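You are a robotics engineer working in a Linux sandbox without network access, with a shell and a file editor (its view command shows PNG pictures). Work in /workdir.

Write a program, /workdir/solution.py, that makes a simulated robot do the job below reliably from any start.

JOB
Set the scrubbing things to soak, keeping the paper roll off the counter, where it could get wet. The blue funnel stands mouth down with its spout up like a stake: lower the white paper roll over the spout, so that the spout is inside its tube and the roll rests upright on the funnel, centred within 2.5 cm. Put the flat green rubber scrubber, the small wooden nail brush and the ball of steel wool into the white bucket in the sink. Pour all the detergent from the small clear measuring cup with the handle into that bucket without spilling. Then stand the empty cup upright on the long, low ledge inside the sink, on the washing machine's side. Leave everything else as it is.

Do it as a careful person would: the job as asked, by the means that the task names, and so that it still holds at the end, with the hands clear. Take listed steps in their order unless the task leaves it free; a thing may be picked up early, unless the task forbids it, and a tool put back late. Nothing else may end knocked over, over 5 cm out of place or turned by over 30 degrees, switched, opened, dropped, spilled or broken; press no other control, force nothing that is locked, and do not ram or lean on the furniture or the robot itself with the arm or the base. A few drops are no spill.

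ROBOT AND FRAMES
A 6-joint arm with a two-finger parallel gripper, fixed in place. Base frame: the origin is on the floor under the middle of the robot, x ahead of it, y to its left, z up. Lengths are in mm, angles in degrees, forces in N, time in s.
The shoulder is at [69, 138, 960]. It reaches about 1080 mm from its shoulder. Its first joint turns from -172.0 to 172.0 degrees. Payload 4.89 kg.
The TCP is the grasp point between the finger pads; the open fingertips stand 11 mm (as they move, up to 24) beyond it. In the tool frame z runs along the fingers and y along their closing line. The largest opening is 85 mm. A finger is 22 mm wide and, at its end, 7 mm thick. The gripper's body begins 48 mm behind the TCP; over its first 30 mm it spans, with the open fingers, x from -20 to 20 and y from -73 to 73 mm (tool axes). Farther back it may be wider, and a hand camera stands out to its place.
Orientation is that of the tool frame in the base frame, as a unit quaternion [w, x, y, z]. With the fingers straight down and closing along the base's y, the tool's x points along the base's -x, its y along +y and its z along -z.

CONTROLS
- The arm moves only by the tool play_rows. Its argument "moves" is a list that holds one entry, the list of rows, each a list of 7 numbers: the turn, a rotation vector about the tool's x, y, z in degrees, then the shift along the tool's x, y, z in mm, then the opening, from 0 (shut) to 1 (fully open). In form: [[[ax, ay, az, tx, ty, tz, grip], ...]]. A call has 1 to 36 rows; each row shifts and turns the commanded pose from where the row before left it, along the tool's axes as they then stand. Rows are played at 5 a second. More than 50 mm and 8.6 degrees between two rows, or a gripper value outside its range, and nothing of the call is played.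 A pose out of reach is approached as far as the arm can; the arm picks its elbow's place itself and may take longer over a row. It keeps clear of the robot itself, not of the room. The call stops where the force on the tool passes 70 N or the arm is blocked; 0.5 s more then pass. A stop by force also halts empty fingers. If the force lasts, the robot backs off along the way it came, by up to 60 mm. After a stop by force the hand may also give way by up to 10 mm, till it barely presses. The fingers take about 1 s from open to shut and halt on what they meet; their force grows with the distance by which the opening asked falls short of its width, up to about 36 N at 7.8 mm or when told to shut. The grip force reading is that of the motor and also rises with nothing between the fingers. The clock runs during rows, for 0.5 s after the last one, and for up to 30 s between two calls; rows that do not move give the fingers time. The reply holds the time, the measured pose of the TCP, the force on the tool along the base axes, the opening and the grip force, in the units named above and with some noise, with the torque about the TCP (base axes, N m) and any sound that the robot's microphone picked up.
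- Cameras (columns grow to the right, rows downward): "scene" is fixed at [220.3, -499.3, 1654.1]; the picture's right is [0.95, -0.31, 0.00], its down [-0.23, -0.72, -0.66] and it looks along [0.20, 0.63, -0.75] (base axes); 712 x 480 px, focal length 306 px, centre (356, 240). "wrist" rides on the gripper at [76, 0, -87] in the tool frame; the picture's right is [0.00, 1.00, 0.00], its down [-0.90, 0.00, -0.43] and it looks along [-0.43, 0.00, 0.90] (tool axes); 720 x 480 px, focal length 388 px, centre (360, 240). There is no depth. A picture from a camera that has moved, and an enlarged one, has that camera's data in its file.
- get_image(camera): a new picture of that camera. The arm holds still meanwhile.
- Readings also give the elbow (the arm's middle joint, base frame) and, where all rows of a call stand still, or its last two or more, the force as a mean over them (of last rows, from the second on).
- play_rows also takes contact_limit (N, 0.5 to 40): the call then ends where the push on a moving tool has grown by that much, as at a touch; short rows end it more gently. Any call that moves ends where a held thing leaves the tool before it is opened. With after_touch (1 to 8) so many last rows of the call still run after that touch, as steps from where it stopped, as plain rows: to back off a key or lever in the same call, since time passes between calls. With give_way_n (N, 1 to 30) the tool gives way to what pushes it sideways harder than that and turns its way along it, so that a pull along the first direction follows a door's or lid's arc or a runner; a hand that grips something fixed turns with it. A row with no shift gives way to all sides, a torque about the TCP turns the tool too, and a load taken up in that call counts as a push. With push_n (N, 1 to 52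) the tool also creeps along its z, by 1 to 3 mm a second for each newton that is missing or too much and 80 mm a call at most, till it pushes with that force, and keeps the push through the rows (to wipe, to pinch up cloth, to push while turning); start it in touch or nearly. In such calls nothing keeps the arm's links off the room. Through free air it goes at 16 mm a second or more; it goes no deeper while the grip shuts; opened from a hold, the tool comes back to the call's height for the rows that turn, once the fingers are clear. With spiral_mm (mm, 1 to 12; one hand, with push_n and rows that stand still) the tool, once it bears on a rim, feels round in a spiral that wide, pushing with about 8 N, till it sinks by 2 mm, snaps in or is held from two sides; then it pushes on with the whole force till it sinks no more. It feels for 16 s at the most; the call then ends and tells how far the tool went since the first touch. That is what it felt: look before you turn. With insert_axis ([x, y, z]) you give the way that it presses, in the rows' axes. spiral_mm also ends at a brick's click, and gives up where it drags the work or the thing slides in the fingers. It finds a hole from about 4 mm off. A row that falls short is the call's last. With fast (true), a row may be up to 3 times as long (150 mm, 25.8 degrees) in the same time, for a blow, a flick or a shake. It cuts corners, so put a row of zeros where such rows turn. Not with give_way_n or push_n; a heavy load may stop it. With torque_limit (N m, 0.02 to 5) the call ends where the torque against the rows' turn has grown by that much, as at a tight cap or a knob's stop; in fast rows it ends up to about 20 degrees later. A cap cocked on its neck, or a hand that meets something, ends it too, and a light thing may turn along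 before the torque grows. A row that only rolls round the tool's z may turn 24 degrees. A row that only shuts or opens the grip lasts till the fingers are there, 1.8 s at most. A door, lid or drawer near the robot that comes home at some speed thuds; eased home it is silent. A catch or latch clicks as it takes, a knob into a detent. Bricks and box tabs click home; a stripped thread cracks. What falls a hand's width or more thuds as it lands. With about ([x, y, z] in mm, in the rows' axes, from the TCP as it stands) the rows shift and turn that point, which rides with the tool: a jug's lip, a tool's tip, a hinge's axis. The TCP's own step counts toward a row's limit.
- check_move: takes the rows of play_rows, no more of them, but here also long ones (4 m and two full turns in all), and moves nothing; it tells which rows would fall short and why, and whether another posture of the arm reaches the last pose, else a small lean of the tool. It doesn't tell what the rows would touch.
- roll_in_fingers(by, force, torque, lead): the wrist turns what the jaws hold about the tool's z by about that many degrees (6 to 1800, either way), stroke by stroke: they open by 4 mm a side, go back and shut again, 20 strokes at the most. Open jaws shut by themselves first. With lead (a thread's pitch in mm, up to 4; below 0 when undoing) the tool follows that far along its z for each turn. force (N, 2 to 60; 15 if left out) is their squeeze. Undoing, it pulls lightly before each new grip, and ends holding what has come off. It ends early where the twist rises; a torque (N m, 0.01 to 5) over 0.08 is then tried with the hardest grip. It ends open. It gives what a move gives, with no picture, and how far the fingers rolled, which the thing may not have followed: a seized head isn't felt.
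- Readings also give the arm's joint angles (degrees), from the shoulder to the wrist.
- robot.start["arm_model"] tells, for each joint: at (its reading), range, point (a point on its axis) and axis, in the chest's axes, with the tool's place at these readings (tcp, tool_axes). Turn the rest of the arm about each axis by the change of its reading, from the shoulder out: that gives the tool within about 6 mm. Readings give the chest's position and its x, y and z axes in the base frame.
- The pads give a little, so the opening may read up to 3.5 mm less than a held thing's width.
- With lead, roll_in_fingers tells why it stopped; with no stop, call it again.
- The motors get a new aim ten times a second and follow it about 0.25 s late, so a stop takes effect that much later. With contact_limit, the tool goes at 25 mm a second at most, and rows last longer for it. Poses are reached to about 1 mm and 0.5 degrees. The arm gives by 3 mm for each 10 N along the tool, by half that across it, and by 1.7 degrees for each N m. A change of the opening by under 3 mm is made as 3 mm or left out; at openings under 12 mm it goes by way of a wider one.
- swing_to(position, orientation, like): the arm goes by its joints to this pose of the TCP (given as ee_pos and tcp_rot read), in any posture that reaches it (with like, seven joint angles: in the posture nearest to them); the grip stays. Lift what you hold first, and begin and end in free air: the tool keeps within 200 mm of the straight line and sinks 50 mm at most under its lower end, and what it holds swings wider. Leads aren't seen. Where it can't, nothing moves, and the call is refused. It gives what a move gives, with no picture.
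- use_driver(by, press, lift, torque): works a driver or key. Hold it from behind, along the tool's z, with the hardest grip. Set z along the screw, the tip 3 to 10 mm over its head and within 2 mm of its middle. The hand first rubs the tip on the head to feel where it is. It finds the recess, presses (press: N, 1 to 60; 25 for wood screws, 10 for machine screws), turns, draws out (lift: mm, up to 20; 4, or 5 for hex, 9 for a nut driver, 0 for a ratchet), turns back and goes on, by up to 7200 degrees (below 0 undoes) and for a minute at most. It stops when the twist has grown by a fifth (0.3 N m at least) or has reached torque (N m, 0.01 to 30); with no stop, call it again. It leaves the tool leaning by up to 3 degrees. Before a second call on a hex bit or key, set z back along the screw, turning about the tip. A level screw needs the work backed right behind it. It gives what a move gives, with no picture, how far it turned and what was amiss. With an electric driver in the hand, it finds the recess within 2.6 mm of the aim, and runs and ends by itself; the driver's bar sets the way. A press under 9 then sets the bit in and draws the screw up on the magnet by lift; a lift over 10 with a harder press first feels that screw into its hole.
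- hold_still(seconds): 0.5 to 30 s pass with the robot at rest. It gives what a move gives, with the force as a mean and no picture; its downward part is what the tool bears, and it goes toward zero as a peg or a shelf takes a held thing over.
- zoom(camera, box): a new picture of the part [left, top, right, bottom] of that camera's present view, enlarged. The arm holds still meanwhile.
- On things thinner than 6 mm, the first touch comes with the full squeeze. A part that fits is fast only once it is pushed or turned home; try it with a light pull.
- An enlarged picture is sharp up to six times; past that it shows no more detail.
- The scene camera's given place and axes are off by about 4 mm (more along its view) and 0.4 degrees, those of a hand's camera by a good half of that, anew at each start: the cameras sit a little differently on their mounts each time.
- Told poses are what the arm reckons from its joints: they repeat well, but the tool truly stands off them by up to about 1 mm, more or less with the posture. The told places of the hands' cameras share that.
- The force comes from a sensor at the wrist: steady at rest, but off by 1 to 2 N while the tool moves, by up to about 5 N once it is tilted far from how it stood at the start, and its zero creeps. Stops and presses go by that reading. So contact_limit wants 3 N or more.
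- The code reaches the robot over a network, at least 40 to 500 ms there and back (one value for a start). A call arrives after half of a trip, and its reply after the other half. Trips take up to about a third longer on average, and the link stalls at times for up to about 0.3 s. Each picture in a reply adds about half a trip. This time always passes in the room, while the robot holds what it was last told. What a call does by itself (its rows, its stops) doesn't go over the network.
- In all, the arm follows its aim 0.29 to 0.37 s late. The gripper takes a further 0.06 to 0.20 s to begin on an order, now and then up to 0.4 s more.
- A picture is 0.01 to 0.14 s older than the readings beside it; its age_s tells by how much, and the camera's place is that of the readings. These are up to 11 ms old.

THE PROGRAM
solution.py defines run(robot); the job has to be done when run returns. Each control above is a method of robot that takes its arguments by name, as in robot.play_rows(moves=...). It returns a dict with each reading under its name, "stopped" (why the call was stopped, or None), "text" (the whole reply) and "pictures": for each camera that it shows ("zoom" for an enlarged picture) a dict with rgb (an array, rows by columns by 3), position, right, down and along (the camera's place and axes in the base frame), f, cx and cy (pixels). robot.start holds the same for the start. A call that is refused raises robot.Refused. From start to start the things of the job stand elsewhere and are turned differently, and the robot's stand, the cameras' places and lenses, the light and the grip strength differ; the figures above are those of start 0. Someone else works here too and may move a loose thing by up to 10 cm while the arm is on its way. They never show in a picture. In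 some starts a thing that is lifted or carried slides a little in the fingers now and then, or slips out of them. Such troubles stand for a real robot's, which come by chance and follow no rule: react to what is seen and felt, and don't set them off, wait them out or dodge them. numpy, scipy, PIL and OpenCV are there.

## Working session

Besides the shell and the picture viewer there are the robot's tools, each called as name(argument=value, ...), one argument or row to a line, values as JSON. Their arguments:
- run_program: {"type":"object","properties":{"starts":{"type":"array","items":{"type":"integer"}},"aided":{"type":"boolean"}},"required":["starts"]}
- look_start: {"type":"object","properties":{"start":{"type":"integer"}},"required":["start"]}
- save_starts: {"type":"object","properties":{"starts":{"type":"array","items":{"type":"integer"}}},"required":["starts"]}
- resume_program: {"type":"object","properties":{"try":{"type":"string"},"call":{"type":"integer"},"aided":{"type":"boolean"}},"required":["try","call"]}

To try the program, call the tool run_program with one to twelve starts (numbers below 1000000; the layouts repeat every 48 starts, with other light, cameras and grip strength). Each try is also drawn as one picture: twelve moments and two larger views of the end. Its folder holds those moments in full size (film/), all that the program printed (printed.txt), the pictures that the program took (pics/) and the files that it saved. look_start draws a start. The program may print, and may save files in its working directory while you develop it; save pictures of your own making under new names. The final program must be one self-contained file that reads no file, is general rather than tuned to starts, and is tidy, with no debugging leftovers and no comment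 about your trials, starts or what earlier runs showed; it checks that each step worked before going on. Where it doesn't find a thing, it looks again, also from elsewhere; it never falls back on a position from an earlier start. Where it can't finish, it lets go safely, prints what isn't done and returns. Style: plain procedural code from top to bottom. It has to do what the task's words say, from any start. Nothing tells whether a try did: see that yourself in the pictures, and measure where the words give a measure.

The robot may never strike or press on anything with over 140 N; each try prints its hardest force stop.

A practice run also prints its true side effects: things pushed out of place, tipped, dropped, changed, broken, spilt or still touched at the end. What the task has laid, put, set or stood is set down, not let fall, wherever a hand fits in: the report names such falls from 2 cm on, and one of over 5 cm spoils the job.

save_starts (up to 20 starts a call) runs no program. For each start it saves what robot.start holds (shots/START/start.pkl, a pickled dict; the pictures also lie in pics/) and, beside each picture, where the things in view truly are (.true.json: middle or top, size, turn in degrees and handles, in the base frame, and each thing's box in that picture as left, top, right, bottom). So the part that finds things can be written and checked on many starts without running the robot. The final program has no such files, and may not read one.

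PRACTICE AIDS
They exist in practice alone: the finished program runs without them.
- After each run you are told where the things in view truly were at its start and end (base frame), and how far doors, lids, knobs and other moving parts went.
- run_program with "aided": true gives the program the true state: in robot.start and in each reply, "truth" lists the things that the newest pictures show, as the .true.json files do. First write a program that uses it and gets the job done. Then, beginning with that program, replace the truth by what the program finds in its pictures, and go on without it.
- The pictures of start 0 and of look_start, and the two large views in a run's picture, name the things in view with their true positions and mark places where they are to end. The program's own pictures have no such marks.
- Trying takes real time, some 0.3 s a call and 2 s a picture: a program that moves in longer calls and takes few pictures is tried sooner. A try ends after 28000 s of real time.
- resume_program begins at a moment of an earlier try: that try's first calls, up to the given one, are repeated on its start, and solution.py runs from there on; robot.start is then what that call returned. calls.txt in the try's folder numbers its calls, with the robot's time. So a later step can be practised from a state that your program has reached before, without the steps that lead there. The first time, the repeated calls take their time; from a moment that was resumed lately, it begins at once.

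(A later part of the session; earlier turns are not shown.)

```bash
cd /workdir; cat src/05_log.py src/10_head.py src/20_arm.py src/30_room.py src/40_move.py
```

```text
def log(*a):
    import numpy as np
    print('  .',*[np.round(x,2 if abs(x)<1.01 else 0) if isinstance(x,(float,np.floating)) else np.round(x).astype(int) if isinstance(x,np.ndarray) else x for x in a])
def log_reply(r):
    for t in r['text'].split('\n'):
        if 'leant' in t or (t.startswith('stopped') and 'as was asked' not in t) or 'sound' in t or 'heard' in t: print('  !',r['time_s'],t[:110])
"""Set the scrubbing things to soak, with the paper roll stood on the funnel.

Lengths are in mm, angles in degrees, forces in N; poses are 4x4 matrices. All places are
in the sink's frame, which is found from the pictures: its origin is on the floor under the
middle of the ledge, x points to the back wall, y away from the washing machine, z up.
"""
from contextlib import suppress
from itertools import islice, product
from types import SimpleNamespace

import cv2
import numpy as np
from scipy.ndimage import gaussian_filter, map_coordinates
from scipy.optimize import least_squares
from scipy.spatial.transform import Rotation

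X, Y, Z = np.eye(3)
S = SimpleNamespace()                      # what is known about the robot and the room


class Trouble(Exception):
    """A step did not work out."""


class NoWay(Trouble):
    """The arm has no clear way to where it should go; nothing has moved."""


class Hopeless(Trouble):
    """Trying the step again would not help."""


# ---------------------------------------------------------------- geometry

def turn(axis, degrees):
    """The pose(s) turned about an axis through the origin."""
    vector = np.radians(degrees)[..., None] * np.asarray(axis, float)
    pose = np.broadcast_to(np.eye(4), vector.shape[:-1] + (4, 4)).copy()
    matrices = Rotation.from_rotvec(vector.reshape(-1, 3)).as_matrix()
    pose[..., :3, :3] = matrices.reshape(vector.shape[:-1] + (3, 3))
    return pose


def shift(x, y=None, z=None):
    """The pose(s) shifted by a vector, or by its three parts."""
    vector = np.asarray(x, float) if y is None else np.stack(np.broadcast_arrays(x, y, z), -1)
    pose = np.broadcast_to(np.eye(4), vector.shape[:-1] + (4, 4)).copy()
    pose[..., :3, 3] = vector
    return pose


def place(pose):
    return pose[..., :3, 3]


def moved(pose, points):
    """Points (M, 3), given in the frame(s) `pose`, in the outer frame."""
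    return np.asarray(points, float) @ np.swapaxes(pose[..., :3, :3], -1, -2) + place(pose)[..., None, :]


def inverse(pose):
    return np.linalg.inv(pose)


def norm(vectors):
    return np.sqrt((np.asarray(vectors) ** 2).sum(-1))


def heading(vector):
    return np.degrees(np.arctan2(vector[..., 1], vector[..., 0]))


def tilt(pose):
    """How far the z axis of the pose(s) is from upright."""
    return np.degrees(np.arccos(np.clip(pose[..., 2, 2], -1, 1)))


def grid(*axes):
    """Every combination of the given values, as one flat array for each axis."""
    return [a.ravel() for a in np.meshgrid(*[np.asarray(a, float) for a in axes], indexing="ij")]


def hand(yaw, lean=0.0, sway=0.0):
    """Fingers down and closing along `yaw`, then leant about that line and swayed across it."""
    return turn(Z, np.asarray(yaw) - 90) @ turn(Y, 180 - np.asarray(lean)) @ turn(X, sway)


def outline(half_x, half_y, radius, z=0.0, count=48):
    """Points round a rounded oblong, their tangents and their outward directions."""
    a = np.linspace(0, 2 * np.pi, 361)[:-1] + 0.001
    dense = radius * np.c_[np.cos(a), np.sin(a)] + np.sign(np.c_[np.cos(a), np.sin(a)]) * [half_x - radius, half_y - radius]
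    dense = np.vstack([dense, dense[:1]])
    way = np.r_[0, np.cumsum(norm(np.diff(dense, axis=0)))]
    at = np.linspace(0, way[-1], count, endpoint=False)
    x, y, a = (np.interp(at, way, part) for part in (*dense.T, np.r_[a, a[0] + 2 * np.pi]))
    return np.c_[x, y, 0 * x + z], np.c_[-np.sin(a), np.cos(a), 0 * a], np.c_[np.cos(a), np.sin(a), 0 * a]


# ---------------------------------------------------------------- the arm

UPPER_ARM, FOREARM, SIDE_STEP, WRIST, HAND = 425.0, 392.0, 134.0, 100.0, 242.0
JOINT_LOW = np.array([-165, -90, 12, -62, 24, -171])
JOINT_HIGH = np.array([165, 108, 158, 268, 142, 171])
OPEN, CAMERA_BALL = 85.0, (80, 0, -97, 22)
MAST = np.array([(-135, -180, -160, -135, -180, 560, 30),    # rods in the frame of the first joint
                 (-120, -130, 570, -95, -160, 595, 88)], float)


def joints(poses):
    """Elbow-up joint angles for tool poses; NaN where a pose is out of reach."""
    local = inverse(S.arm) @ poses
    x, z = local[..., :3, 0], local[..., :3, 2]
    wrist = place(local) - HAND * z
    with np.errstate(invalid="ignore"):
        pan = np.arctan2(wrist[..., 1], wrist[..., 0]) - np.arcsin(SIDE_STEP / norm(wrist[..., :2]))
        ahead = np.stack([np.cos(pan), np.sin(pan), 0 * pan], -1)
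        swing = np.arccos(np.clip((z * np.cross(Z, ahead)).sum(-1), -1, 1))
        pitch = np.arctan2(-(z * ahead).sum(-1), -z[..., 2])
        link = ahead * np.cos(pitch)[..., None] - Z * np.sin(pitch)[..., None]
        out, up = ((wrist - WRIST * link) * ahead).sum(-1), (wrist - WRIST * link)[..., 2]
        elbow = np.arccos((out ** 2 + up ** 2 - UPPER_ARM ** 2 - FOREARM ** 2) / (2 * UPPER_ARM * FOREARM))
        lift = np.arctan2(out, up) - np.arctan2(FOREARM * np.sin(elbow), UPPER_ARM + FOREARM * np.cos(elbow))
        roll = np.arctan2((x * np.cross(link, z)).sum(-1), -(x * link).sum(-1))
        angles = np.degrees(np.stack([pan, lift, elbow, lift + elbow - pitch, swing, roll], -1))
        angles[~((angles > JOINT_LOW) & (angles < JOINT_HIGH)).all(-1)] = np.nan
    return angles


def reachable(poses):
    return ~np.isnan(joints(poses)[..., 0])


def rod(start, end, radius, count):
    """A row of balls (x, y, z, radius)."""
    return np.c_[np.linspace(start, end, count), np.full(count, radius)]


def tip_reach(opening):
    """How far the fingertips stand beyond the TCP."""
    return np.sqrt(57.0 ** 2 - (opening / 2 - 6) ** 2) - 33


def hand_balls(opening):
    """Balls that fill the hand in the tool's frame, and the room that each would like to have."""
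    h, tip = opening / 2, tip_reach(opening)
    pads = [(x, h + y, tip - z, 0.5) for x in (0, 10.5) for y in (0.5, 7) for z in (0.5, 9, 18)]
    pads += [(5, h + 10.5, tip - z, 2.5) for z in (9, 18, 28)] + [(8, h + 4, tip - 28, 3.5)]
    links = [(8, h + 10, tip - 43, 7), (7, h + 26, tip - 48, 8), (5, 40 + 0.63 * h, -43 - 0.42 * h, 8),
             (5, 54 + 0.26 * h, -62 - 0.52 * h, 8), (13, h + 4, tip - 55, 7), (13, 9 + h / 2, -60, 7),
             (0, 24, -80, 20), (0, 48, -72, 12)]
    quarter = np.array(pads + links)
    wish = np.r_[np.full(len(pads), 4.0), np.full(len(links), 10.0)]
    body = np.array([(0, 0, -67, 20), (0, 0, -122, 42), (0, 0, -155, 41), CAMERA_BALL,
                     (52, 0, -115, 12), (-44, 0, -100, 27)])
    balls = np.vstack([quarter * [sx, sy, 1, 1] for sx in (1, -1) for sy in (1, -1)] + [body])
    balls, first = np.unique(balls, axis=0, return_index=True)
    return balls, np.r_[np.tile(wish, 4), np.full(len(body), 14.0)][first]


LINK_BALLS = (np.vstack([rod((0, 138, 200), (0, 138, 425), 58, 4), rod((0, 10, 425), (0, 150, 425), 64, 3)]),
              rod((0, 4, 20), (0, 4, 406), 56, 11),
              np.vstack([rod((0, -20, 0), (0, 134, 0), 43, 7), rod((-24, 134, 0), (100, 134, 0), 43, 5)]),
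              rod((0, 0, -268), (0, 0, -185), 42, 4))
FOREARM_BALLS = slice(len(LINK_BALLS[0]), len(LINK_BALLS[0]) + len(LINK_BALLS[1]))


def robot_balls(poses, opening, load):
    """Centres (N, M, 3), radii and wished-for room of balls that fill the arm, hand and load."""
    q = joints(poses)
    upper = S.arm @ turn(Z, q[:, 0]) @ turn(Y, q[:, 1])
    fore = upper @ shift(0, 0, UPPER_ARM) @ turn(Y, q[:, 2])
    wrist = fore @ shift(0, 0, FOREARM) @ turn(Y, -q[:, 3])
    parts = [(pose, balls, np.full(len(balls), 20.0)) for pose, balls in zip((upper, fore, wrist, poses), LINK_BALLS)]
    parts.append((poses, *hand_balls(opening)))
    if load is not None:
        parts.append((poses, load, np.full(len(load), 5.0)))
    centres = np.concatenate([moved(pose, balls[:, :3]) for pose, balls, _ in parts], 1)
    return centres, np.concatenate([b[:, 3] for _, b, _ in parts]), np.concatenate([w for _, _, w in parts])


# ---------------------------------------------------------------- the room and the things

COUNTER, SINK_RIM, LEDGE, SINK_FLOOR, BUCKET_FLOOR, BUCKET_RIM = 914.0, 928.0, 828.0, 622.0, 627.0, 878.0
SINK_MIDDLE = np.array([74.0, 236.3])
ROLL_RADIUS, TUBE_RADIUS, ROLL_HEIGHT = 56.0, 20.3, 230.0
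FUNNEL_RADIUS, FUNNEL_HEIGHT = 57.5, 125.0
CUP_HEIGHT, CUP_MOUTH, CUP_FOOT = 86.0, (36.5, 22.5), (32.0, 19.5)
SEAT, POUR_ANGLE = 969.0, 120.0            # where the roll rests on the funnel; how far the cup is tipped
SQUEEZED = {"roll": 31.0, "scrubber": 60.0, "brush": 35.0, "wool": 42.0, "cup": 40.0}   # in the grip
SCRUBBING = ("scrubber", "brush", "wool")
FAR = 3000.0
FIXED_BOXES = np.array([                                     # x, y and z from and to
    (-251, -160, -224, FAR, 0, COUNTER), (-209, -162, -55, 528, 0, SINK_RIM),       # front of the sink
    (-251, FAR, -224, -45, 0, COUNTER), (-251, FAR, 515, FAR, 0, COUNTER),          # counter beside it
    (220, 353, 140, 510, 0, SINK_RIM), (305, 353, -45, 510, 0, SINK_RIM),           # tap deck and back rim
    (340, FAR, -224, FAR, 0, COUNTER), (195, FAR, -224, 150, 0, LEDGE + 3),
    (-251, FAR, -224, 35, 0, LEDGE), (-251, FAR, -224, FAR, 0, SINK_FLOOR),
    (380, FAR, -224, FAR, 0, 1016), (-251, FAR, 688, FAR, 0, 1016),                 # splashbacks
    (400, FAR, -FAR, FAR, 0, FAR), (-FAR, FAR, 708, FAR, 0, FAR),                   # walls
    (33, 95, 673, FAR, 1186, 1246), (24, 104, 698, FAR, 1105, 1240),                # night light and outlet
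    (-700, -120, 672, FAR, 1220, FAR),                                              # picture frame
    (-700, FAR, -FAR, -254, 0, 940), (-80, FAR, -FAR, -258, 0, 1105),               # washing machine
    (250, 305, 256, 420, 0, 945)], float)                                           # base of the tap
FIXED_RODS = np.array([                                      # two ends and a radius
    (276, 339, 945, 270, 335, 1008, 16), (270, 335, 1008, 240, 314, 1036, 16),      # spout
    (240, 314, 1036, 180, 274, 1040, 16), (180, 274, 1040, 148, 251, 1014, 18),
    (276, 390, 945, 276, 390, 968, 25), (273, 392, 993, 273, 450, 996, 10),         # tap handles
    (277, 288, 945, 277, 288, 968, 25), (277, 286, 993, 282, 224, 996, 10),
    (162, 19, 830, 162, 19, 935, 22), (190, 19, 830, 190, 19, 935, 22),             # soap bottles
    (176, 19, 935, 170, 19, 975, 24), (251, 53, 830, 246, 53, 968, 36)], float)
HANDLE_LINE = np.array([(0, -140, 872), (112, -140, 884), (175, -86, 888), (180, 0, 889),
                        (175, 86, 888), (112, 140, 884), (0, 140, 872)], float)     # the bucket's handle

# Each loose thing as a stack of slabs in its own frame (origin under its middle):
# half length, half width, corner radius, bottom, top.
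SLABS = {"roll": [(56, 56, 56, 0, ROLL_HEIGHT)],
         "funnel": [(57.5, 57.5, 57.5, 0, 30), (38, 38, 38, 30, 55), (12, 12, 12, 55, FUNNEL_HEIGHT)],
         "scrubber": [(46, 33, 28, 0, 14)],
         "brush": [(47.5, 18, 10, 0, 34)],
         "wool": [(37, 37, 37, 0, 35)],
         "cup": [(34.5, 21.3, 20, 0, 43), (36.5, 22.5, 21, 43, CUP_HEIGHT)],
         "unseen": [(320, 90, 10, 0, ROLL_HEIGHT)],          # where the roll may be until it is found
         "berth": [(76, 76, 76, 0, ROLL_HEIGHT + 20)]}       # kept free round the roll on the funnel


def meet(*distances):
    """Distance to the common part of solids whose faces are square to one another."""
    outside = np.sqrt(sum(np.maximum(d, 0) ** 2 for d in distances))
    return outside + np.minimum(np.maximum.reduce(distances), 0)


def rounded(x, y, half_x, half_y, radius):
    return meet(abs(x) - half_x + radius, abs(y) - half_y + radius) - radius


def rod_distance(points, start, end, radius):
    span = end - start
    along = np.clip((points - start) @ span / (span @ span), 0, 1)
    return norm(points - start - along[:, None] * span) - radius


def room_distance(points, without=()):
    """Distance from points (M, 3) to the nearest surface; below zero inside something."""
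    x, y, z = points.T
    side = abs(y - SINK_MIDDLE[1]) + 0.0004 * (x - SINK_MIDDLE[0]) ** 2
    best = meet(np.maximum(275.5 - 0.09 * np.maximum(911 - z, 0) - side, side - 312), abs(x - 72) - 281, z - SINK_RIM)
    for x0, x1, y0, y1, _, z1 in FIXED_BOXES[FIXED_BOXES[:, 4] == 0]:
        best = np.minimum(best, meet(np.maximum(x0 - x, x - x1), np.maximum(y0 - y, y - y1), z - z1))
    for x0, x1, y0, y1, z0, z1 in FIXED_BOXES[FIXED_BOXES[:, 4] > 0]:
        best = np.minimum(best, meet(np.maximum(x0 - x, x - x1), y0 - y, np.maximum(z0 - z, z - z1)))
    for row in MAST:
        best = np.minimum(best, rod_distance(points, *moved(S.arm, row[:6].reshape(2, 3)), row[6]))
    low = np.flatnonzero(z < 1140)
    rods = [(r[:3], r[3:6], r[6]) for r in FIXED_RODS]
    if "bucket" in S.things:
        line = moved(S.things["bucket"], HANDLE_LINE)
        rods += [(a, b, 17) for a, b in zip(line, line[1:])]
        u, v, w = moved(inverse(S.things["bucket"]), points[low]).T
        rise = np.clip((w - BUCKET_FLOOR) / (BUCKET_RIM - BUCKET_FLOOR), 0, 1)
        wall = rounded(u, v, 137 + 42 * rise, 101 + 21 * rise, 50 + 48 * rise)
        shell = np.minimum(meet(abs(wall) - 5, w - BUCKET_RIM - 2), meet(wall, w - BUCKET_FLOOR))
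        best[low] = np.minimum(best[low], shell)
    best[low] = np.minimum.reduce([best[low]] + [rod_distance(points[low], *r) for r in rods])
    for name in SLABS.keys() & S.things.keys() - set(without):
        u, v, w = moved(inverse(S.things[name]), points).T
        for half_x, half_y, radius, bottom, top in SLABS[name]:
            best = np.minimum(best, meet(rounded(u, v, half_x, half_y, radius), np.maximum(bottom - w, w - top)))
    return best


def crowding(poses, opening, load=None, without=(), spare=0.0):
    """For tool poses of any shape: the least gap to the room, and a cost for too little room."""
    flat = poses.reshape(-1, 4, 4)
    gap, cost = np.full(len(flat), -FAR), np.full(len(flat), np.inf)
    usable = np.flatnonzero(reachable(flat))
    for first in range(0, len(usable), 200):
        part = usable[first:first + 200]
        centres, radii, wish = robot_balls(flat[part], opening, load)
        gaps = room_distance(centres.reshape(-1, 3), without).reshape(len(part), -1) - radii
        lens = moved(flat[part], [CAMERA_BALL[:3]])
        gaps[:, FOREARM_BALLS] = np.minimum(gaps[:, FOREARM_BALLS], norm(centres[:, FOREARM_BALLS] - lens) - 75)
        gap[part] = gaps.min(1)
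        want = np.maximum(1 - gaps / (wish + spare), 0) ** 2
        cost[part] = 10 * want.max(1) + 0.2 * want.sum(1)
    return gap.reshape(poses.shape[:-2]), cost.reshape(poses.shape[:-2])


# ---------------------------------------------------------------- moving

BRISK, CAREFUL, GENTLE, POURING = (45.0, 8.0), (28.0, 6.0), (12.0, 4.0), (8.0, 2.5)    # mm and degrees for each row
HUBS = np.array(list(product((-40, -170), (240, 80, 400), (1080, 1180, 1290))), float)


def note(reply):
    """Keep the readings of a reply."""
    w, x, y, z = reply["tcp_rot"]
    pose = shift(reply["ee_pos"])
    pose[:3, :3] = Rotation.from_quat([x, y, z, w]).as_matrix()
    S.pose = inverse(S.sink) @ pose
    S.width = reply["gripper_width"]
    log_reply(reply)
    return reply


def between(start, end, shares, laps=0):
    """Poses on the straight way. The turn about the vertical, with `laps` full turns added,
    is kept apart from the rest, so that a held thing which is upright at both ends stays so."""
    shares = np.asarray(shares, float)
    _, _, z, w = Rotation.from_matrix(end[:3, :3] @ start[:3, :3].T).as_quat(canonical=True)
    yaw = 2 * np.degrees(np.arctan2(z, w))
    rest = Rotation.from_matrix((turn(Z, -yaw) @ end)[:3, :3] @ start[:3, :3].T).as_rotvec()
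    poses = turn(Z, (yaw + 360 * laps) * shares) @ turn(rest, np.degrees(shares)) @ start
    poses[:, :3, 3] = place(start) + shares[:, None] * (place(end) - place(start))
    return poses


def steps(path):
    """The shift and the turn from each pose of a path to the next, in the tool's own axes."""
    relative = inverse(path[:-1]) @ path[1:]
    return place(relative), np.degrees(Rotation.from_matrix(relative[:, :3, :3]).as_rotvec())


def leg(start, end, laps=0):
    """The straight way as a path of closely spaced poses."""
    shifts, turns = steps(between(start, end, np.linspace(0, 1, 9), laps))
    count = int(max(norm(shifts).sum() / 12, norm(turns).sum() / 4)) + 2
    return between(start, end, np.linspace(0, 1, count), laps)


def timed(path, pace):
    """Poses along a path, one for each row, that start and stop softly."""
    shifts, turns = steps(path)
    work = np.r_[0, np.cumsum(np.maximum(norm(shifts) / pace[0], norm(turns) / pace[1]) + 1e-6)]
    for count in range(2, 1000):
        speed = np.minimum(np.minimum(np.arange(count) + 1, count - np.arange(count)) / 3, 1)
        if speed.sum() >= work[-1]:
            break
    index = np.interp(np.cumsum(speed) / speed.sum() * work[-1], work, np.arange(len(path)))
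    whole = np.minimum(index.astype(int), len(path) - 2)
    return np.array([between(path[i], path[i + 1], [share])[0] for i, share in zip(whole, index - whole)])


def rows_for(poses):
    shifts, turns = steps(np.concatenate([S.pose[None], poses]))
    return np.c_[turns, shifts, np.full(len(poses), S.opening / OPEN)].tolist()


def play(poses, **options):
    """One call that takes the tool through these poses."""
    reply = note(S.robot.play_rows(moves=[rows_for(poses)], **options))
    if S.held and reply["stopped"]:
        pause(0.6)
    if S.held and S.width < 0.5 * SQUEEZED[S.held]:
        name, (x, y, _) = S.held, place(S.pose @ inverse(S.grip))
        S.things[name], S.held, S.load = shift(x, y, COUNTER), None, None
        raise Trouble("the %s slipped out of the fingers" % name)
    return reply


def follow(paths, pace):
    """Play paths one after the other, in as few calls as they fit into."""
    calls = [[]]
    for path in paths:
        pieces = min(len(timed(path, pace)) // 30 + 1, len(path) - 1)
        cuts = np.linspace(0, len(path) - 1, pieces + 1).round().astype(int)
        for a, b in zip(cuts, cuts[1:]):
            poses = list(timed(path[a:b + 1], pace))
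            if len(calls[-1]) + len(poses) > 35:
                calls.append([])
            calls[-1] += poses
    for poses in filter(None, calls):
        reply = play(np.array(poses + poses[-1:]))
        if reply["stopped"] or norm(place(S.pose) - place(poses[-1])) > 12:
            raise Trouble("a move was cut short: %s" % (reply["stopped"] or "the arm did not get there"))


def glide(goal, pace=CAREFUL):
    """Move straight to a pose."""
    follow([leg(S.pose, goal)], pace)


def feel(goal, limit=4.0, step=4.0):
    """Move slowly and straight to a pose, or until something is touched. True at a touch."""
    while True:
        count = int(norm(place(goal) - place(S.pose)) / step) + 1
        stopped = play(between(S.pose, goal, np.arange(1, count + 1) / count)[:36], contact_limit=limit)["stopped"]
        if stopped and "arm was blocked" in stopped:
            raise Trouble("the arm met something")
        if stopped or count <= 36:
            return bool(stopped)


def set_opening(opening):
    S.opening = float(np.clip(opening, 0, OPEN))
    note(S.robot.play_rows(moves=[[[0, 0, 0, 0, 0, 0, S.opening / OPEN]]]))
    return S.width


def pause(seconds):
    return note(S.robot.hold_still(seconds=seconds))


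def unbroken(paths):
    """Whether the arm can follow each path (..., N, 4, 4) without a jump of a joint."""
    with np.errstate(invalid="ignore"):
        return (abs(np.diff(joints(paths), axis=-2)) < 60).all((-1, -2))


def routes(start, goal, opening, load):
    """Short ways with room around them, each as a list of paths, the best first."""
    p, q = place(start), place(goal)
    corners = [(p, q)] + [(np.r_[p[:2], max(p[2], z)], np.r_[q[:2], max(q[2], z)]) for z in (1050, 1130, 1220, 1300)]
    corners += [(p + a * (hub - p), q + b * (hub - q)) for hub in HUBS for a, b in product((0, 0.4, 1), repeat=2) if a or b]
    corners.sort(key=lambda c: norm(c[0] - p) + norm(c[1] - c[0]) + norm(q - c[1]))
    spin = np.nan_to_num(joints(goal)[5] - joints(start)[5])
    laps = min((0, 1, -1), key=lambda n: abs(np.unwrap(
        heading(between(start, goal, np.linspace(0, 1, 40), n)[:, :3, 1]), period=360)[[0, -1]] @ [-1, 1] + spin))
    end_gap, end_cost = crowding(np.array([start, goal]), opening, load, spare=15)
    end_gap, end_cost = end_gap[np.isfinite(end_cost)].min(initial=FAR), end_cost[np.isfinite(end_cost)].max(initial=0)
    tighter = []
    for a, b in corners:
        stops = [start, shift(a - p) @ start, shift(b - q) @ goal, goal]
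        paths = [leg(stops[0], stops[1]), leg(stops[1], stops[2], laps), leg(stops[2], stops[3])]
        way = np.concatenate(paths)
        if not unbroken(way[reachable(way).argmax() if reachable(way)[:6].any() else 0:]):
            continue
        gap, cost = crowding(way[reachable(way)], opening, load, spare=15)
        if gap.min() >= min(8, end_gap - 1):
            tighter.append((cost.max() + 0.01 * len(way), [path for path in paths if norm((path[-1] - path[0]).ravel()) > 0.01]))
            if cost.max() <= end_cost + 0.05:
                yield tighter.pop(np.argmin([entry[0] for entry in tighter]))[1]
    yield from (paths for _, paths in sorted(tighter, key=lambda entry: entry[0]))


def arm_agrees(path):
    """Whether the arm, which keeps clear of its own body, would follow a path all the way."""
    poses = path[np.linspace(0, len(path) - 1, min(len(path), 36)).round().astype(int)]
    with suppress(S.robot.Refused):
        reply = S.robot.check_move(moves=[rows_for(poses)])
        if "would fall short" in reply: log(reply["text"])
        return "would fall short" not in reply
    return True


def travel(way, pace=BRISK):
    """Move to the first pose of a way, by a route that is clear of the room."""
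    for paths in islice(routes(S.pose, way[0], max(S.width, S.opening), S.load), 3):
        if arm_agrees(np.concatenate(paths + [way])):
            return follow(paths, pace)
    raise NoWay("no clear way")


def ways_in(poses, directions, length, count=5):
    """Straight ways (N, count, 4, 4) that come to the poses from `length` along `directions`."""
    return shift(np.asarray(directions)[..., None, :] * np.linspace(length, 0, count)[:, None]) @ poses[:, None]


def back_off(length, pace=CAREFUL):
    """Leave a tight place upward or backward, whichever has more room."""
    directions = np.array([Z, Z - S.pose[:3, 2], -S.pose[:3, 2], 2 * Z - S.pose[:3, 2] + X * -0.8])
    for share in (1, 0.6, 0.3):
        ways = ways_in(np.array([S.pose] * len(directions)), directions / norm(directions)[:, None], share * length, 9)
        cost = crowding(ways[:, :-1], max(S.width, S.opening), S.load)[1].sum(1) + 0.3 * np.arange(len(ways))
        if np.isfinite(cost.min()):
            return glide(ways[cost.argmin(), 0], pace)


def open_wide():
    """Open the empty hand fully, after backing off if there is no room for that."""
    if S.opening < OPEN and not S.held:
        if crowding(S.pose[None], OPEN)[0][0] < 3:
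            back_off(50)
        set_opening(OPEN)
```

```bash
cd /workdir; cat src/50_see.py src/60_find.py
```

```text
# ---------------------------------------------------------------- seeing

SINK_SCORE = 0.5                           # how well the rim must show for the sink to count as found


def camera(picture, name):
    """A picture with its colour cast taken out and its camera's pose in the sink's frame."""
    pose = shift(picture["position"])
    pose[:3, :3] = Rotation.from_matrix(np.array([picture[k] for k in ("right", "down", "along")]).T).as_matrix()
    rgb = picture["rgb"].astype(np.float32)
    sample = rgb[::4, ::4].reshape(-1, 3) + 1
    greyish = sample[(sample.min(1) > 40) & (sample.max(1) < 250) & (sample.max(1) < 1.45 * sample.min(1))]
    if len(greyish) > 200:
        rgb /= np.median(greyish / greyish.mean(1, keepdims=True), 0)
    return SimpleNamespace(pose=inverse(S.sink) @ pose @ S.lens[name], on_wrist=name == "wrist", rgb=rgb,
                           light=np.log(rgb.mean(2) + 15), f=picture["f"], centre=np.array([picture["cx"], picture["cy"]]))


def slopes(camera_pose, points):
    """Where points appear for a focal length of one: right and down from the camera's axis."""
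    local = moved(inverse(camera_pose), points)
    return local[..., :2] / np.maximum(local[..., 2:], 1e-3)


def project(cam, points):
    return cam.centre + cam.f * slopes(cam.pose, points)


def behind_fingers(slope):
    return (slope[..., 1] > 0.11) & (abs(slope[..., 0]) > 0.3)


def in_view(cam, points):
    pixels = project(cam, points)
    inside = ((pixels > 2) & (pixels < np.array(cam.rgb.shape[1::-1]) - 2)).all(-1)
    return inside & ~(cam.on_wrist & behind_fingers(slopes(cam.pose, points)))


def sample(image, pixels):
    return map_coordinates(image, [pixels[..., 1] - 0.5, pixels[..., 0] - 0.5], order=1, mode="nearest")


def snap(name="wrist"):
    return camera(S.robot.get_image(camera=name)["pictures"][name], name)


def top_view(cam, z, low, high, step):
    """The picture laid flat on the level z: colours, places, and which of them are in view."""
    xs, ys = np.arange(low[0], high[0], step), np.arange(low[1], high[1], step)
    points = np.stack(np.broadcast_arrays(xs[:, None], ys[None, :], z), -1)
    pixels = (project(cam, points) - 0.5).clip(-1e4, 1e4).astype(np.float32)
    pixels_per_step = step * cam.f / norm(points.mean((0, 1)) - place(cam.pose))
    smooth = cv2.GaussianBlur(cam.rgb, (0, 0), max(0.4 * pixels_per_step, 0.5))
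    flat = cv2.remap(smooth, pixels[..., 0], pixels[..., 1], cv2.INTER_LINEAR, borderMode=cv2.BORDER_REPLICATE)
    return flat, points, in_view(cam, points)


def edge_normals(cam, points, tangents, outward):
    """For points on edges: their pixels and the directions square to the edges in the picture."""
    pixels = project(cam, points)
    normals = (project(cam, points + 0.01 * tangents) - pixels)[:, ::-1] * [1, -1]
    normals *= np.where(((project(cam, points + 0.01 * outward) - pixels) * normals).sum(1) < 0, -1, 1)[:, None]
    return pixels, normals / np.maximum(norm(normals), 1e-12)[:, None]


def fit_edges(cam, model, spread, reaches, least_step, masked=True):
    """Fit a model to a picture's steps in brightness. model(x) gives edge points, their tangents
    and the directions toward their brighter side; x starts at zero and is expected within
    `spread`. Returns x and the share of the points in view that lie on such a step."""
    x = np.zeros(len(spread))
    for reach in reaches:                                    # mm to either side of the edge
        points, tangents, rising = model(x)
        pixels, normals = edge_normals(cam, points, tangents, rising)
        scale = cam.f / norm(points.mean(0) - place(cam.pose))
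        blur = max(0.7, 0.1 * reach * scale)
        offsets = np.arange(-reach * scale, reach * scale + 0.1, blur / 3)
        probes = pixels[:, None] + offsets[:, None] * normals[:, None]
        smooth = gaussian_filter(cam.light, blur)
        rise = sample(smooth, probes + blur * normals[:, None]) - sample(smooth, probes - blur * normals[:, None])
        targets = probes[np.arange(len(points)), rise.argmax(1)]
        seen = in_view(cam, points) | (not masked)
        found = seen & (rise.max(1) > least_step)

        def misses(v):
            return ((project(cam, model(v)[0]) - targets) * normals).sum(1) / blur

        def residuals(v):                                    # stray edges count less the farther off they are
            miss = misses(v)[found]
            return np.r_[np.sign(miss) * np.sqrt(np.log1p(miss ** 2)), v / spread]

        x = least_squares(residuals, x, x_scale=spread).x
    return x, (found & (abs(misses(x)) < 2)).sum() / max(seen.sum(), 0.3 * len(seen))


def nudge(x):
    """The pose that shifts by x[0], x[1] and turns by x[2] about the vertical."""
    return shift(x[0], x[1], 0) @ turn(Z, x[2])


def placed(pose, points, *directions):
    return (moved(pose, points), *[d @ pose[:3, :3].T for d in directions])


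def finger_edges():
    """The outline of the open finger pads as the wrist camera sees it, in the tool's frame."""
    lines = [((9.8, 43.3, 9.7), (9.8, 48.4, 9.7), Z), ((6.8, 41.8, 9.7), (-5.8, 41.8, 9.7), -Y),
             ((-9.8, 42.1, 4.7), (-9.8, 42.1, -23.5), -Y), ((9.8, 49.9, 8.2), (9.8, 49.9, 3.7), Y),
             ((-9.8, 42.5, -26.5), (-9.8, 44.8, -26.5), -Z)]
    rows = [np.array([point, np.subtract(b, a), out]) * [1, side, 1]
            for a, b, out in lines for side in (1, -1) for point in np.linspace(a, b, 6)]
    return np.swapaxes(rows, 0, 1)


def calibrate(cam):
    """Correct the wrist camera's place on its mount by where the open fingers appear."""
    edges = placed(inverse(cam.pose) @ S.pose, *finger_edges())
    own = SimpleNamespace(**{**vars(cam), "pose": np.eye(4)})
    pixels, normals = edge_normals(own, *edges)
    offsets = np.stack(grid(np.arange(-7, 7.1, 0.4), np.arange(-7, 7.1, 0.4), np.arange(-9, 9.1, 1.5)), 1)
    pixels = project(own, edges[0] + offsets[:, None])
    rise = sample(cam.light, pixels + 1.5 * normals) - sample(cam.light, pixels - 1.5 * normals)
    rough = shift(offsets[rise.clip(-0.3, 0.5).sum(1).argmax()])

    def error(x):
        return rough @ shift(x[:3]) @ turn(X, x[3]) @ turn(Y, x[4]) @ turn(Z, x[5])

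    x, share = fit_edges(own, lambda x: placed(error(x), *edges), np.repeat([3, 0.12], 3), (1.2, 0.7), 0.08, False)
    if share > 0.6:
        S.lens["wrist"], cam.pose = S.lens["wrist"] @ inverse(error(x)), cam.pose @ inverse(error(x))
    S.mount = inverse(S.pose) @ cam.pose


def sink_edges():
    """Edges of the sink's white rim: points, tangents and the directions toward the rim."""
    rows = []
    for x in np.linspace(-190, 330, 36):
        half, slope = 314 - 0.0004 * (x - SINK_MIDDLE[0]) ** 2, -0.0008 * (x - SINK_MIDDLE[0])
        rows += [[(x, SINK_MIDDLE[1] + s * half, 926), (1, s * slope, 0), -s * Y] for s in (1, -1) if x < 230 or s < 0]
    for y in np.linspace(0, 470, 24):
        rows += [[(-205.3 - 0.0095 * y, y, 926), Y, X], [(-165 - 0.0055 * y, y, 926), Y, -X], [(353, y, 926), Y, -X]]
    return np.swapaxes(np.array(rows, float), 0, 1)


def move_sink(correction, cams):
    """Take the sink to stand at `correction` in the frame used so far."""
    back = inverse(correction)
    S.sink, S.arm, S.pose = S.sink @ correction, back @ S.arm, back @ S.pose
    S.things = {name: back @ pose for name, pose in S.things.items()}
    for cam in cams:
        cam.pose = back @ cam.pose


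def search_sink(cams):
    """Find the sink anywhere before the robot by the outline of its rim."""
    step, field = 5.0, 0
    for cam in cams:
        flat, points, seen = top_view(cam, 926, place(S.arm)[:2] - 1400, place(S.arm)[:2] + 1400, step)
        slope = np.stack(np.gradient(gaussian_filter(np.log(flat.mean(2) + 15), 1.0)), -1)
        field = field + slope / (norm(slope)[..., None] + 0.03) * cv2.erode(seen.astype(np.uint8), np.ones((5, 5)))[..., None]
    best, edges = (-np.inf, None), sink_edges()
    for yaw in np.arange(-180, 180, 2.0):
        rim, _, inward = placed(turn(Z, yaw), *edges)
        middle = moved(turn(Z, yaw), [[620, -240, 0]])[0] + place(S.arm)
        corner = ((middle[:2] - points[0, 0, :2]) / step).astype(int) - 60
        cells = (rim[:, :2] / step).round().astype(int) + corner
        if cells.min() < 0 or cells.max() + 120 > len(points):
            continue
        score = sum(field[i:i + 120, j:j + 120] @ d[:2] for (i, j), d in zip(cells, inward))
        i, j = np.unravel_index(score.argmax(), score.shape)
        if score[i, j] > best[0]:
            best = score[i, j], nudge([*(points[0, 0, :2] + step * (corner + [i, j])), yaw])
    move_sink(best[1], cams)
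    return best[0] / len(edges[0])


def sink_offset(cam):
    """Where a picture shows the sink in the frame used so far."""
    edges = sink_edges()
    x, share = fit_edges(cam, lambda x: placed(nudge(x), *edges), np.array([10, 10, 2.0]), (14, 7, 4), 0.03)
    return nudge(x * (share > 0.45))


def view_poses(points, eyes):
    """Tool poses that put the wrist camera at one of `eyes` and show `points`, the best first."""
    yaw, lean, sway = grid(np.arange(0, 360, 15), np.arange(-60, 21, 10), (-20, 0, 20))
    turns, eyes = hand(yaw, lean, sway), np.asarray(eyes, float)
    slope = slopes(shift(eyes[:, None] - place(turns @ S.mount)) @ turns @ S.mount, points)
    missed = 1 - ((abs(slope) < [0.85, 0.56]).all(-1) & ~behind_fingers(abs(slope) * [1.1, 0] + slope * [0, 1] + [0, 0.02])).mean(-1)
    poses = shift(eyes[:, None] - place(turns @ S.mount)) @ turns
    way = abs(joints(poses) - np.nan_to_num(joints(S.pose))).max(-1)
    cost = np.nan_to_num(10 * missed + way / 200 + 0.4 * np.arange(len(eyes))[:, None], nan=np.inf).ravel()
    order = np.argsort(cost)[:400]
    poses = poses.reshape(-1, 4, 4)[order]
    gap, crowded = crowding(poses, OPEN, spare=20)
    return poses[[i for i in np.argsort(cost[order] + crowded) if gap[i] > 15]]


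def look_at(points, eyes):
    """Bring the wrist camera to where it shows `points` and take a picture."""
    open_wide()
    for pose in view_poses(points, eyes)[:8]:
        with suppress(NoWay):
            travel([pose])
            return snap()
    raise NoWay("no place to look from")


def patch(low, high, z):
    return np.stack(grid(np.linspace(low[0], high[0], 5), np.linspace(low[1], high[1], 5), [z]), 1)


def get_bearings(robot):
    """Calibrate the wrist camera and find the sink."""
    start = robot.start
    S.robot, S.sink, S.lens = robot, np.eye(4), {"scene": np.eye(4), "wrist": np.eye(4)}
    S.opening, S.held, S.load, S.things, S.placed, S.poured = OPEN, None, None, {}, set(), False
    S.arm = shift(start["chest position"] + np.array(start["arm_model"]["point"][0]) @ np.array(start["chest axes"]))
    S.arm[:3, :3] = np.array(start["chest axes"]).T
    note(start)
    cams = [camera(start["pictures"][name], name) for name in ("scene", "wrist")]
    for _ in range(3):
        calibrate(cams[1])
        if search_sink(cams) > SINK_SCORE:
            S.things["unseen"] = shift(60, -150, COUNTER)
            return True
        glide(shift(40 * Z) @ S.pose @ turn(Z, 50))
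        cams = [snap("scene"), snap("wrist")]
    return False
# ---------------------------------------------------------------- finding the things

def rings(*sections):
    """Points on rounded oblongs (half length, half width, corner radius, height)."""
    return np.vstack([outline(*section)[0] for section in sections])


def discs(*sections):
    """Points on circles (radius, height)."""
    return rings(*[(radius, radius, radius, z) for radius, z in sections])


SCRUBBER_RIM = [(-46, -29), (-41, -33), (46, -33), (48, -28), (45, 0), (40, 14), (33, 24), (22, 30.5), (8, 33),
                (-6, 32), (-20, 26), (-32, 14), (-42, -1), (-47, -14), (-48, -21)]
HANDLE_KNOTS = [point + discs((radius, -4), (radius, 4)) for point, radius in zip(HANDLE_LINE, (7, 13, 15, 16, 15, 13, 7))]

# What marks each thing in a picture, as convex pieces in its own frame; the turn after which the
# mark repeats; and the score from which it counts as found.
MARKS = {"roll": ([discs((TUBE_RADIUS, ROLL_HEIGHT))], 1, 0.76),
         "funnel": ([discs((57.5, 0), (57, 5), (9, 68)), discs((8.5, 66), (6, FUNNEL_HEIGHT))], 1, 0.6),
         "scrubber": ([np.array([(x, y, z) for x, y in SCRUBBER_RIM for z in (3, 11)], float)], 360, 0.6),
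         "brush": ([rings((47.5, 18, 12, 17), (47.5, 18, 12, 29), (43, 14, 10, 34))], 180, 0.62),
         "tipped brush": ([rings((48, 18, 8, 5), (48, 18, 8, 31))], 180, 0.62),
         "wool": ([discs((25, 2), (35, 12), (35, 23), (25, 33))], 1, 0.48),
         "cup": ([rings((32.4, 19, 18, 18))], 180, 0.65),
         "bucket": ([np.vstack(pair) for pair in zip(HANDLE_KNOTS, HANDLE_KNOTS[1:])], 360, 0.45)}


def ramp(values, low, high):
    return np.clip((values - low) / (high - low), 0, 1)


def likeness(name, flat):
    """How much each place of a top view, with a place to each mm, looks like the thing's mark."""
    red, green, blue = np.log(flat + 8).transpose(2, 0, 1)
    light = np.log(flat.mean(2) + 15)

    def blurred(image, mm):
        return cv2.GaussianBlur(image, (0, 0), mm)

    if name == "roll":                                       # the dark tube
        return ramp(cv2.dilate(blurred(light, 3), np.ones((60, 60))) - light, 0.35, 1.1)
    if name == "wool":                                       # a rougher grain than what is around
        grain = np.log(blurred(abs(blurred(light, 0.6) - blurred(light, 2)), 2) + 0.003)
        return ramp(grain - blurred(grain, 40), 0.1, 0.7)
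    if name == "scrubber":                                   # yellowish green
        return ramp(green - blue, 0.2, 0.5) * ramp(green - red, 0.1, 0.3) * ramp(red - blue, -0.15, 0.05)
    if name == "bucket":                                     # the bluish green handle
        return ramp(green - red, 0.2, 0.5) * ramp(green - blue, 0.05, 0.2) * ramp(blue - red, 0, 0.15)
    if name == "tipped brush":                               # wood, and the rough bristles next to it
        wood = likeness("brush", flat)
        return np.maximum(wood, likeness("wool", flat) * ramp(blurred(wood, 14), 0.02, 0.08))
    if name == "brush":                                      # wood
        return ramp(red - blue, 0.25, 0.6) * ramp(red - green, 0.08, 0.2)
    return ramp(blue - red, 0.28, 0.52) * ramp(blue - green, 0.1, 0.3)  # the funnel; the detergent in the cup


def silhouette(cam, pieces, pose, z, step, half):
    """The pieces at `pose` as the camera shows them on the level z, in a square about the pose."""
    mask, eye = np.zeros((2 * half + 1,) * 2, np.uint8), place(cam.pose)
    for piece in pieces:
        points = moved(pose, piece)
        flat = eye[:2] + (points[:, :2] - eye[:2]) * (eye[2] - z) / np.maximum(eye[2] - points[:, 2:], 20)
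        cells = ((flat - place(pose)[:2]) / step + half)[:, ::-1]
        cv2.fillConvexPoly(mask, cv2.convexHull((16 * cells).round().astype(np.int32)), 1, shift=4)
    return mask


def could_rest(points):
    """Whether there is a surface at these points, with nothing fixed right above it."""
    return (room_distance(points - 3 * Z, SLABS) < 3) & (room_distance(points + 22 * Z, SLABS) > 13)


def match(cam, name, pose, reach, step, yaws, resting=False):
    """The pose within `reach` of `pose`, turned by one of `yaws`, at which the thing's mark stands
    out best, and a score for how well it does (1 at most)."""
    pieces = MARKS[name][0]
    points = np.vstack(pieces)
    z, cells = pose[2, 3] + np.average(points[:, 2], weights=norm(points[:, :2]) ** 2), int(reach / step)
    half = int((norm(points[:, :2]).max() + np.ptp(points[:, 2]) + 16) / step)
    span = step * (cells + half) + (step - 1) / 2
    flat, _, seen = top_view(cam, z, place(pose)[:2] - span, place(pose)[:2] + span + 0.5, 1.0)
    evidence, seen = (cv2.resize(image.astype(np.float32), None, fx=1 / step, fy=1 / step, interpolation=cv2.INTER_AREA)
                      for image in (likeness(name, flat) * seen, seen))
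    offsets = step * np.stack(grid(*[np.arange(-cells, cells + 1)] * 2, [0]), 1)
    allowed = could_rest(place(pose) + offsets) if resting else True
    best = pose, 0.0
    for yaw in yaws:
        inside = silhouette(cam, pieces, pose @ turn(Z, yaw), z, step, half)
        if name == "cup" and step < 4:                       # the detergent shows only through the mouth
            inside &= silhouette(cam, [rings((*CUP_MOUTH, 20, CUP_HEIGHT))], pose @ turn(Z, yaw), z, step, half)
        around = (cv2.distanceTransform(1 - inside, cv2.DIST_L2, 5) < 12 / step) - inside
        means = [cv2.matchTemplate(evidence, part, cv2.TM_CCORR)
                 / np.maximum(cv2.matchTemplate(seen, part, cv2.TM_CCORR), max(0.75 * part.sum(), 400 / step ** 2))
                 for part in (inside.astype(np.float32), around.astype(np.float32))]
        score = (means[0] - means[1]).ravel() * allowed
        if score.max() > best[1]:
            best = shift(offsets[score.argmax()]) @ pose @ turn(Z, yaw), score.max()
    return best


def spot(cam, name, pose, reach, resting=False):
    """Search a picture for a thing within `reach` of `pose`, on its level, from coarse to fine."""
    period = MARKS[name][1]
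    rough, hint = match(cam, name, pose, reach, 4, np.arange(0, period, 15), resting)
    if hint < 0.05:
        return rough, 0.0
    pose, _ = match(cam, name, rough, 30, 2, np.arange(0, period, 6))
    pose, score = match(cam, name, pose, 6, 1, np.arange(-8, 9) if period > 1 else [0])
    return pose, score * (0.8 if resting and not could_rest(place(pose)[None])[0] else 1)


def keep(name, pose):
    """Note a thing's pose; of two that look alike, the one nearer to what was known."""
    flipped = MARKS[name][1] == 180 and pose[:3, 0] @ S.things.get(name, pose)[:3, 0] < 0
    S.things[name] = pose @ turn(Z, 180.0 * flipped)
    if name == "roll":
        S.things.pop("unseen", None)


def notice(cam, name):
    """Search a picture for a thing on every surface on which it could lie. True if it is there."""
    if name == "bucket":
        found = [spot(cam, name, shift(*SINK_MIDDLE, 0), 200)]
    else:
        levels = (COUNTER,) if name in ("roll", "funnel") else (COUNTER, SINK_RIM, LEDGE, SINK_FLOOR)
        found = [spot(cam, name, shift(*SINK_MIDDLE, level), 460, True) for level in levels]
    if name == "brush":
        found += [spot(cam, "tipped brush", pose, 20, True) for pose, score in found if 0.25 < score < 0.7]
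    if name == "roll" and "funnel" in S.things:
        found.append(spot(cam, name, shift(*place(S.things["funnel"])[:2], SEAT), 30))

    def belief(pose, score):                                 # likelier where it was, less likely down in the sink
        stayed = name in S.things and norm(place(pose) - place(S.things[name])) < 6
        return score + 0.15 * stayed - 0.08 * (0 < pose[2, 3] < COUNTER)

    best = max(found, key=lambda pair: belief(*pair))
    if belief(*best) > MARKS[name][2]:
        keep(name, best[0])
    return belief(*best) > MARKS[name][2]


def notice_changes(cam, besides):
    """Note the other things that a picture shows to have been moved. True if there are any."""
    changed = False
    for name in S.things.keys() & {"funnel", "scrubber", "brush", "wool", "cup"} - S.placed - {besides}:
        if in_view(cam, moved(S.things[name], np.vstack(MARKS[name][0]))).mean() > 0.9:
            pose, score = spot(cam, name, S.things[name], 120, True)
            if score > MARKS[name][2] + 0.05 and norm(place(pose) - place(S.things[name])) > 12:
                keep(name, pose)
                changed = True
    return changed


def look_down_on(point):
    """A wrist picture of the place around a point, from as nearly above it as the arm can get."""
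    x, y, z = point
    inward = np.r_[SINK_MIDDLE - [x + 120, y], 0] / max(norm(SINK_MIDDLE - [x + 120, y]), 150)
    eyes = [(x, y, max(z, SINK_RIM) + height) + aside * inward for aside in (0, 45, 100, 170) for height in (250, 320)]
    return look_at(patch((x - 85, y - 85), (x + 85, y + 85), z), eyes)


def look_into_bucket():
    x, y, _ = place(S.things.get("bucket", shift(*SINK_MIDDLE, 0)))
    return look_at(patch((x - 190, y - 200), (x + 190, y + 200), BUCKET_RIM),
                   [(x + aside, y, z) for z in (1350, 1300) for aside in (-20, -100)])


def find(name):
    """Look for a thing where it was last seen, and then over all the counter and the sink."""
    top = SLABS[name][-1][4] * Z if name in SLABS else 100 * Z
    points = list(np.stack(grid((-130, 70, 260), (-150, 50, 300, 610), [COUNTER]), 1))
    last = [place(S.things[name])] if name in S.things and name != "bucket" else []
    points.sort(key=lambda point: norm(point - (last + [place(S.pose)])[0]))
    for point in [None] * (name == "bucket") + last + points:
        with suppress(NoWay):
            cam = look_into_bucket() if point is None else look_down_on(point + top)
            notice_changes(cam, name)
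            if notice(cam, name):
                return
    raise Trouble("the %s is nowhere to be seen" % name)


def has_moved(name):
    """Whether the scene camera shows a thing far from its known place; it is then noted there."""
    pose, score = spot(snap("scene"), name, S.things[name], 120)
    away = score > MARKS[name][2] + 0.1 and norm(place(pose) - place(S.things[name])) > 22
    if away:
        keep(name, pose)
    return away


def survey():
    """Look over both sides of the sink and into it, to place it exactly and to see what is where."""
    views = {("roll", "funnel"): lambda: look_at(patch((-240, -215), (370, -20), SINK_RIM), [
                 (x, y, z) for z in (1450, 1400) for x, y in ((0, -60), (-80, -40), (-150, 0))]),
             ("bucket",): look_into_bucket,
             ("scrubber", "brush", "wool", "cup"): lambda: look_at(patch((-240, 450), (370, 685), SINK_RIM), [
                 (x, y, z) for z in (1380, 1320) for x, y in ((40, 520), (-40, 480), (-120, 440))])}
    for names, view in views.items():
        with suppress(NoWay):
            cam = view()
            calibrate(cam)
            move_sink(sink_offset(cam), [cam])
            for name in names:
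                notice(cam, name)
    scene = snap("scene")
    S.lens["scene"] = S.lens["scene"] @ inverse(scene.pose) @ inverse(sink_offset(scene)) @ scene.pose
    for name in [name for names in views for name in names if name not in S.things]:
        find(name)
```

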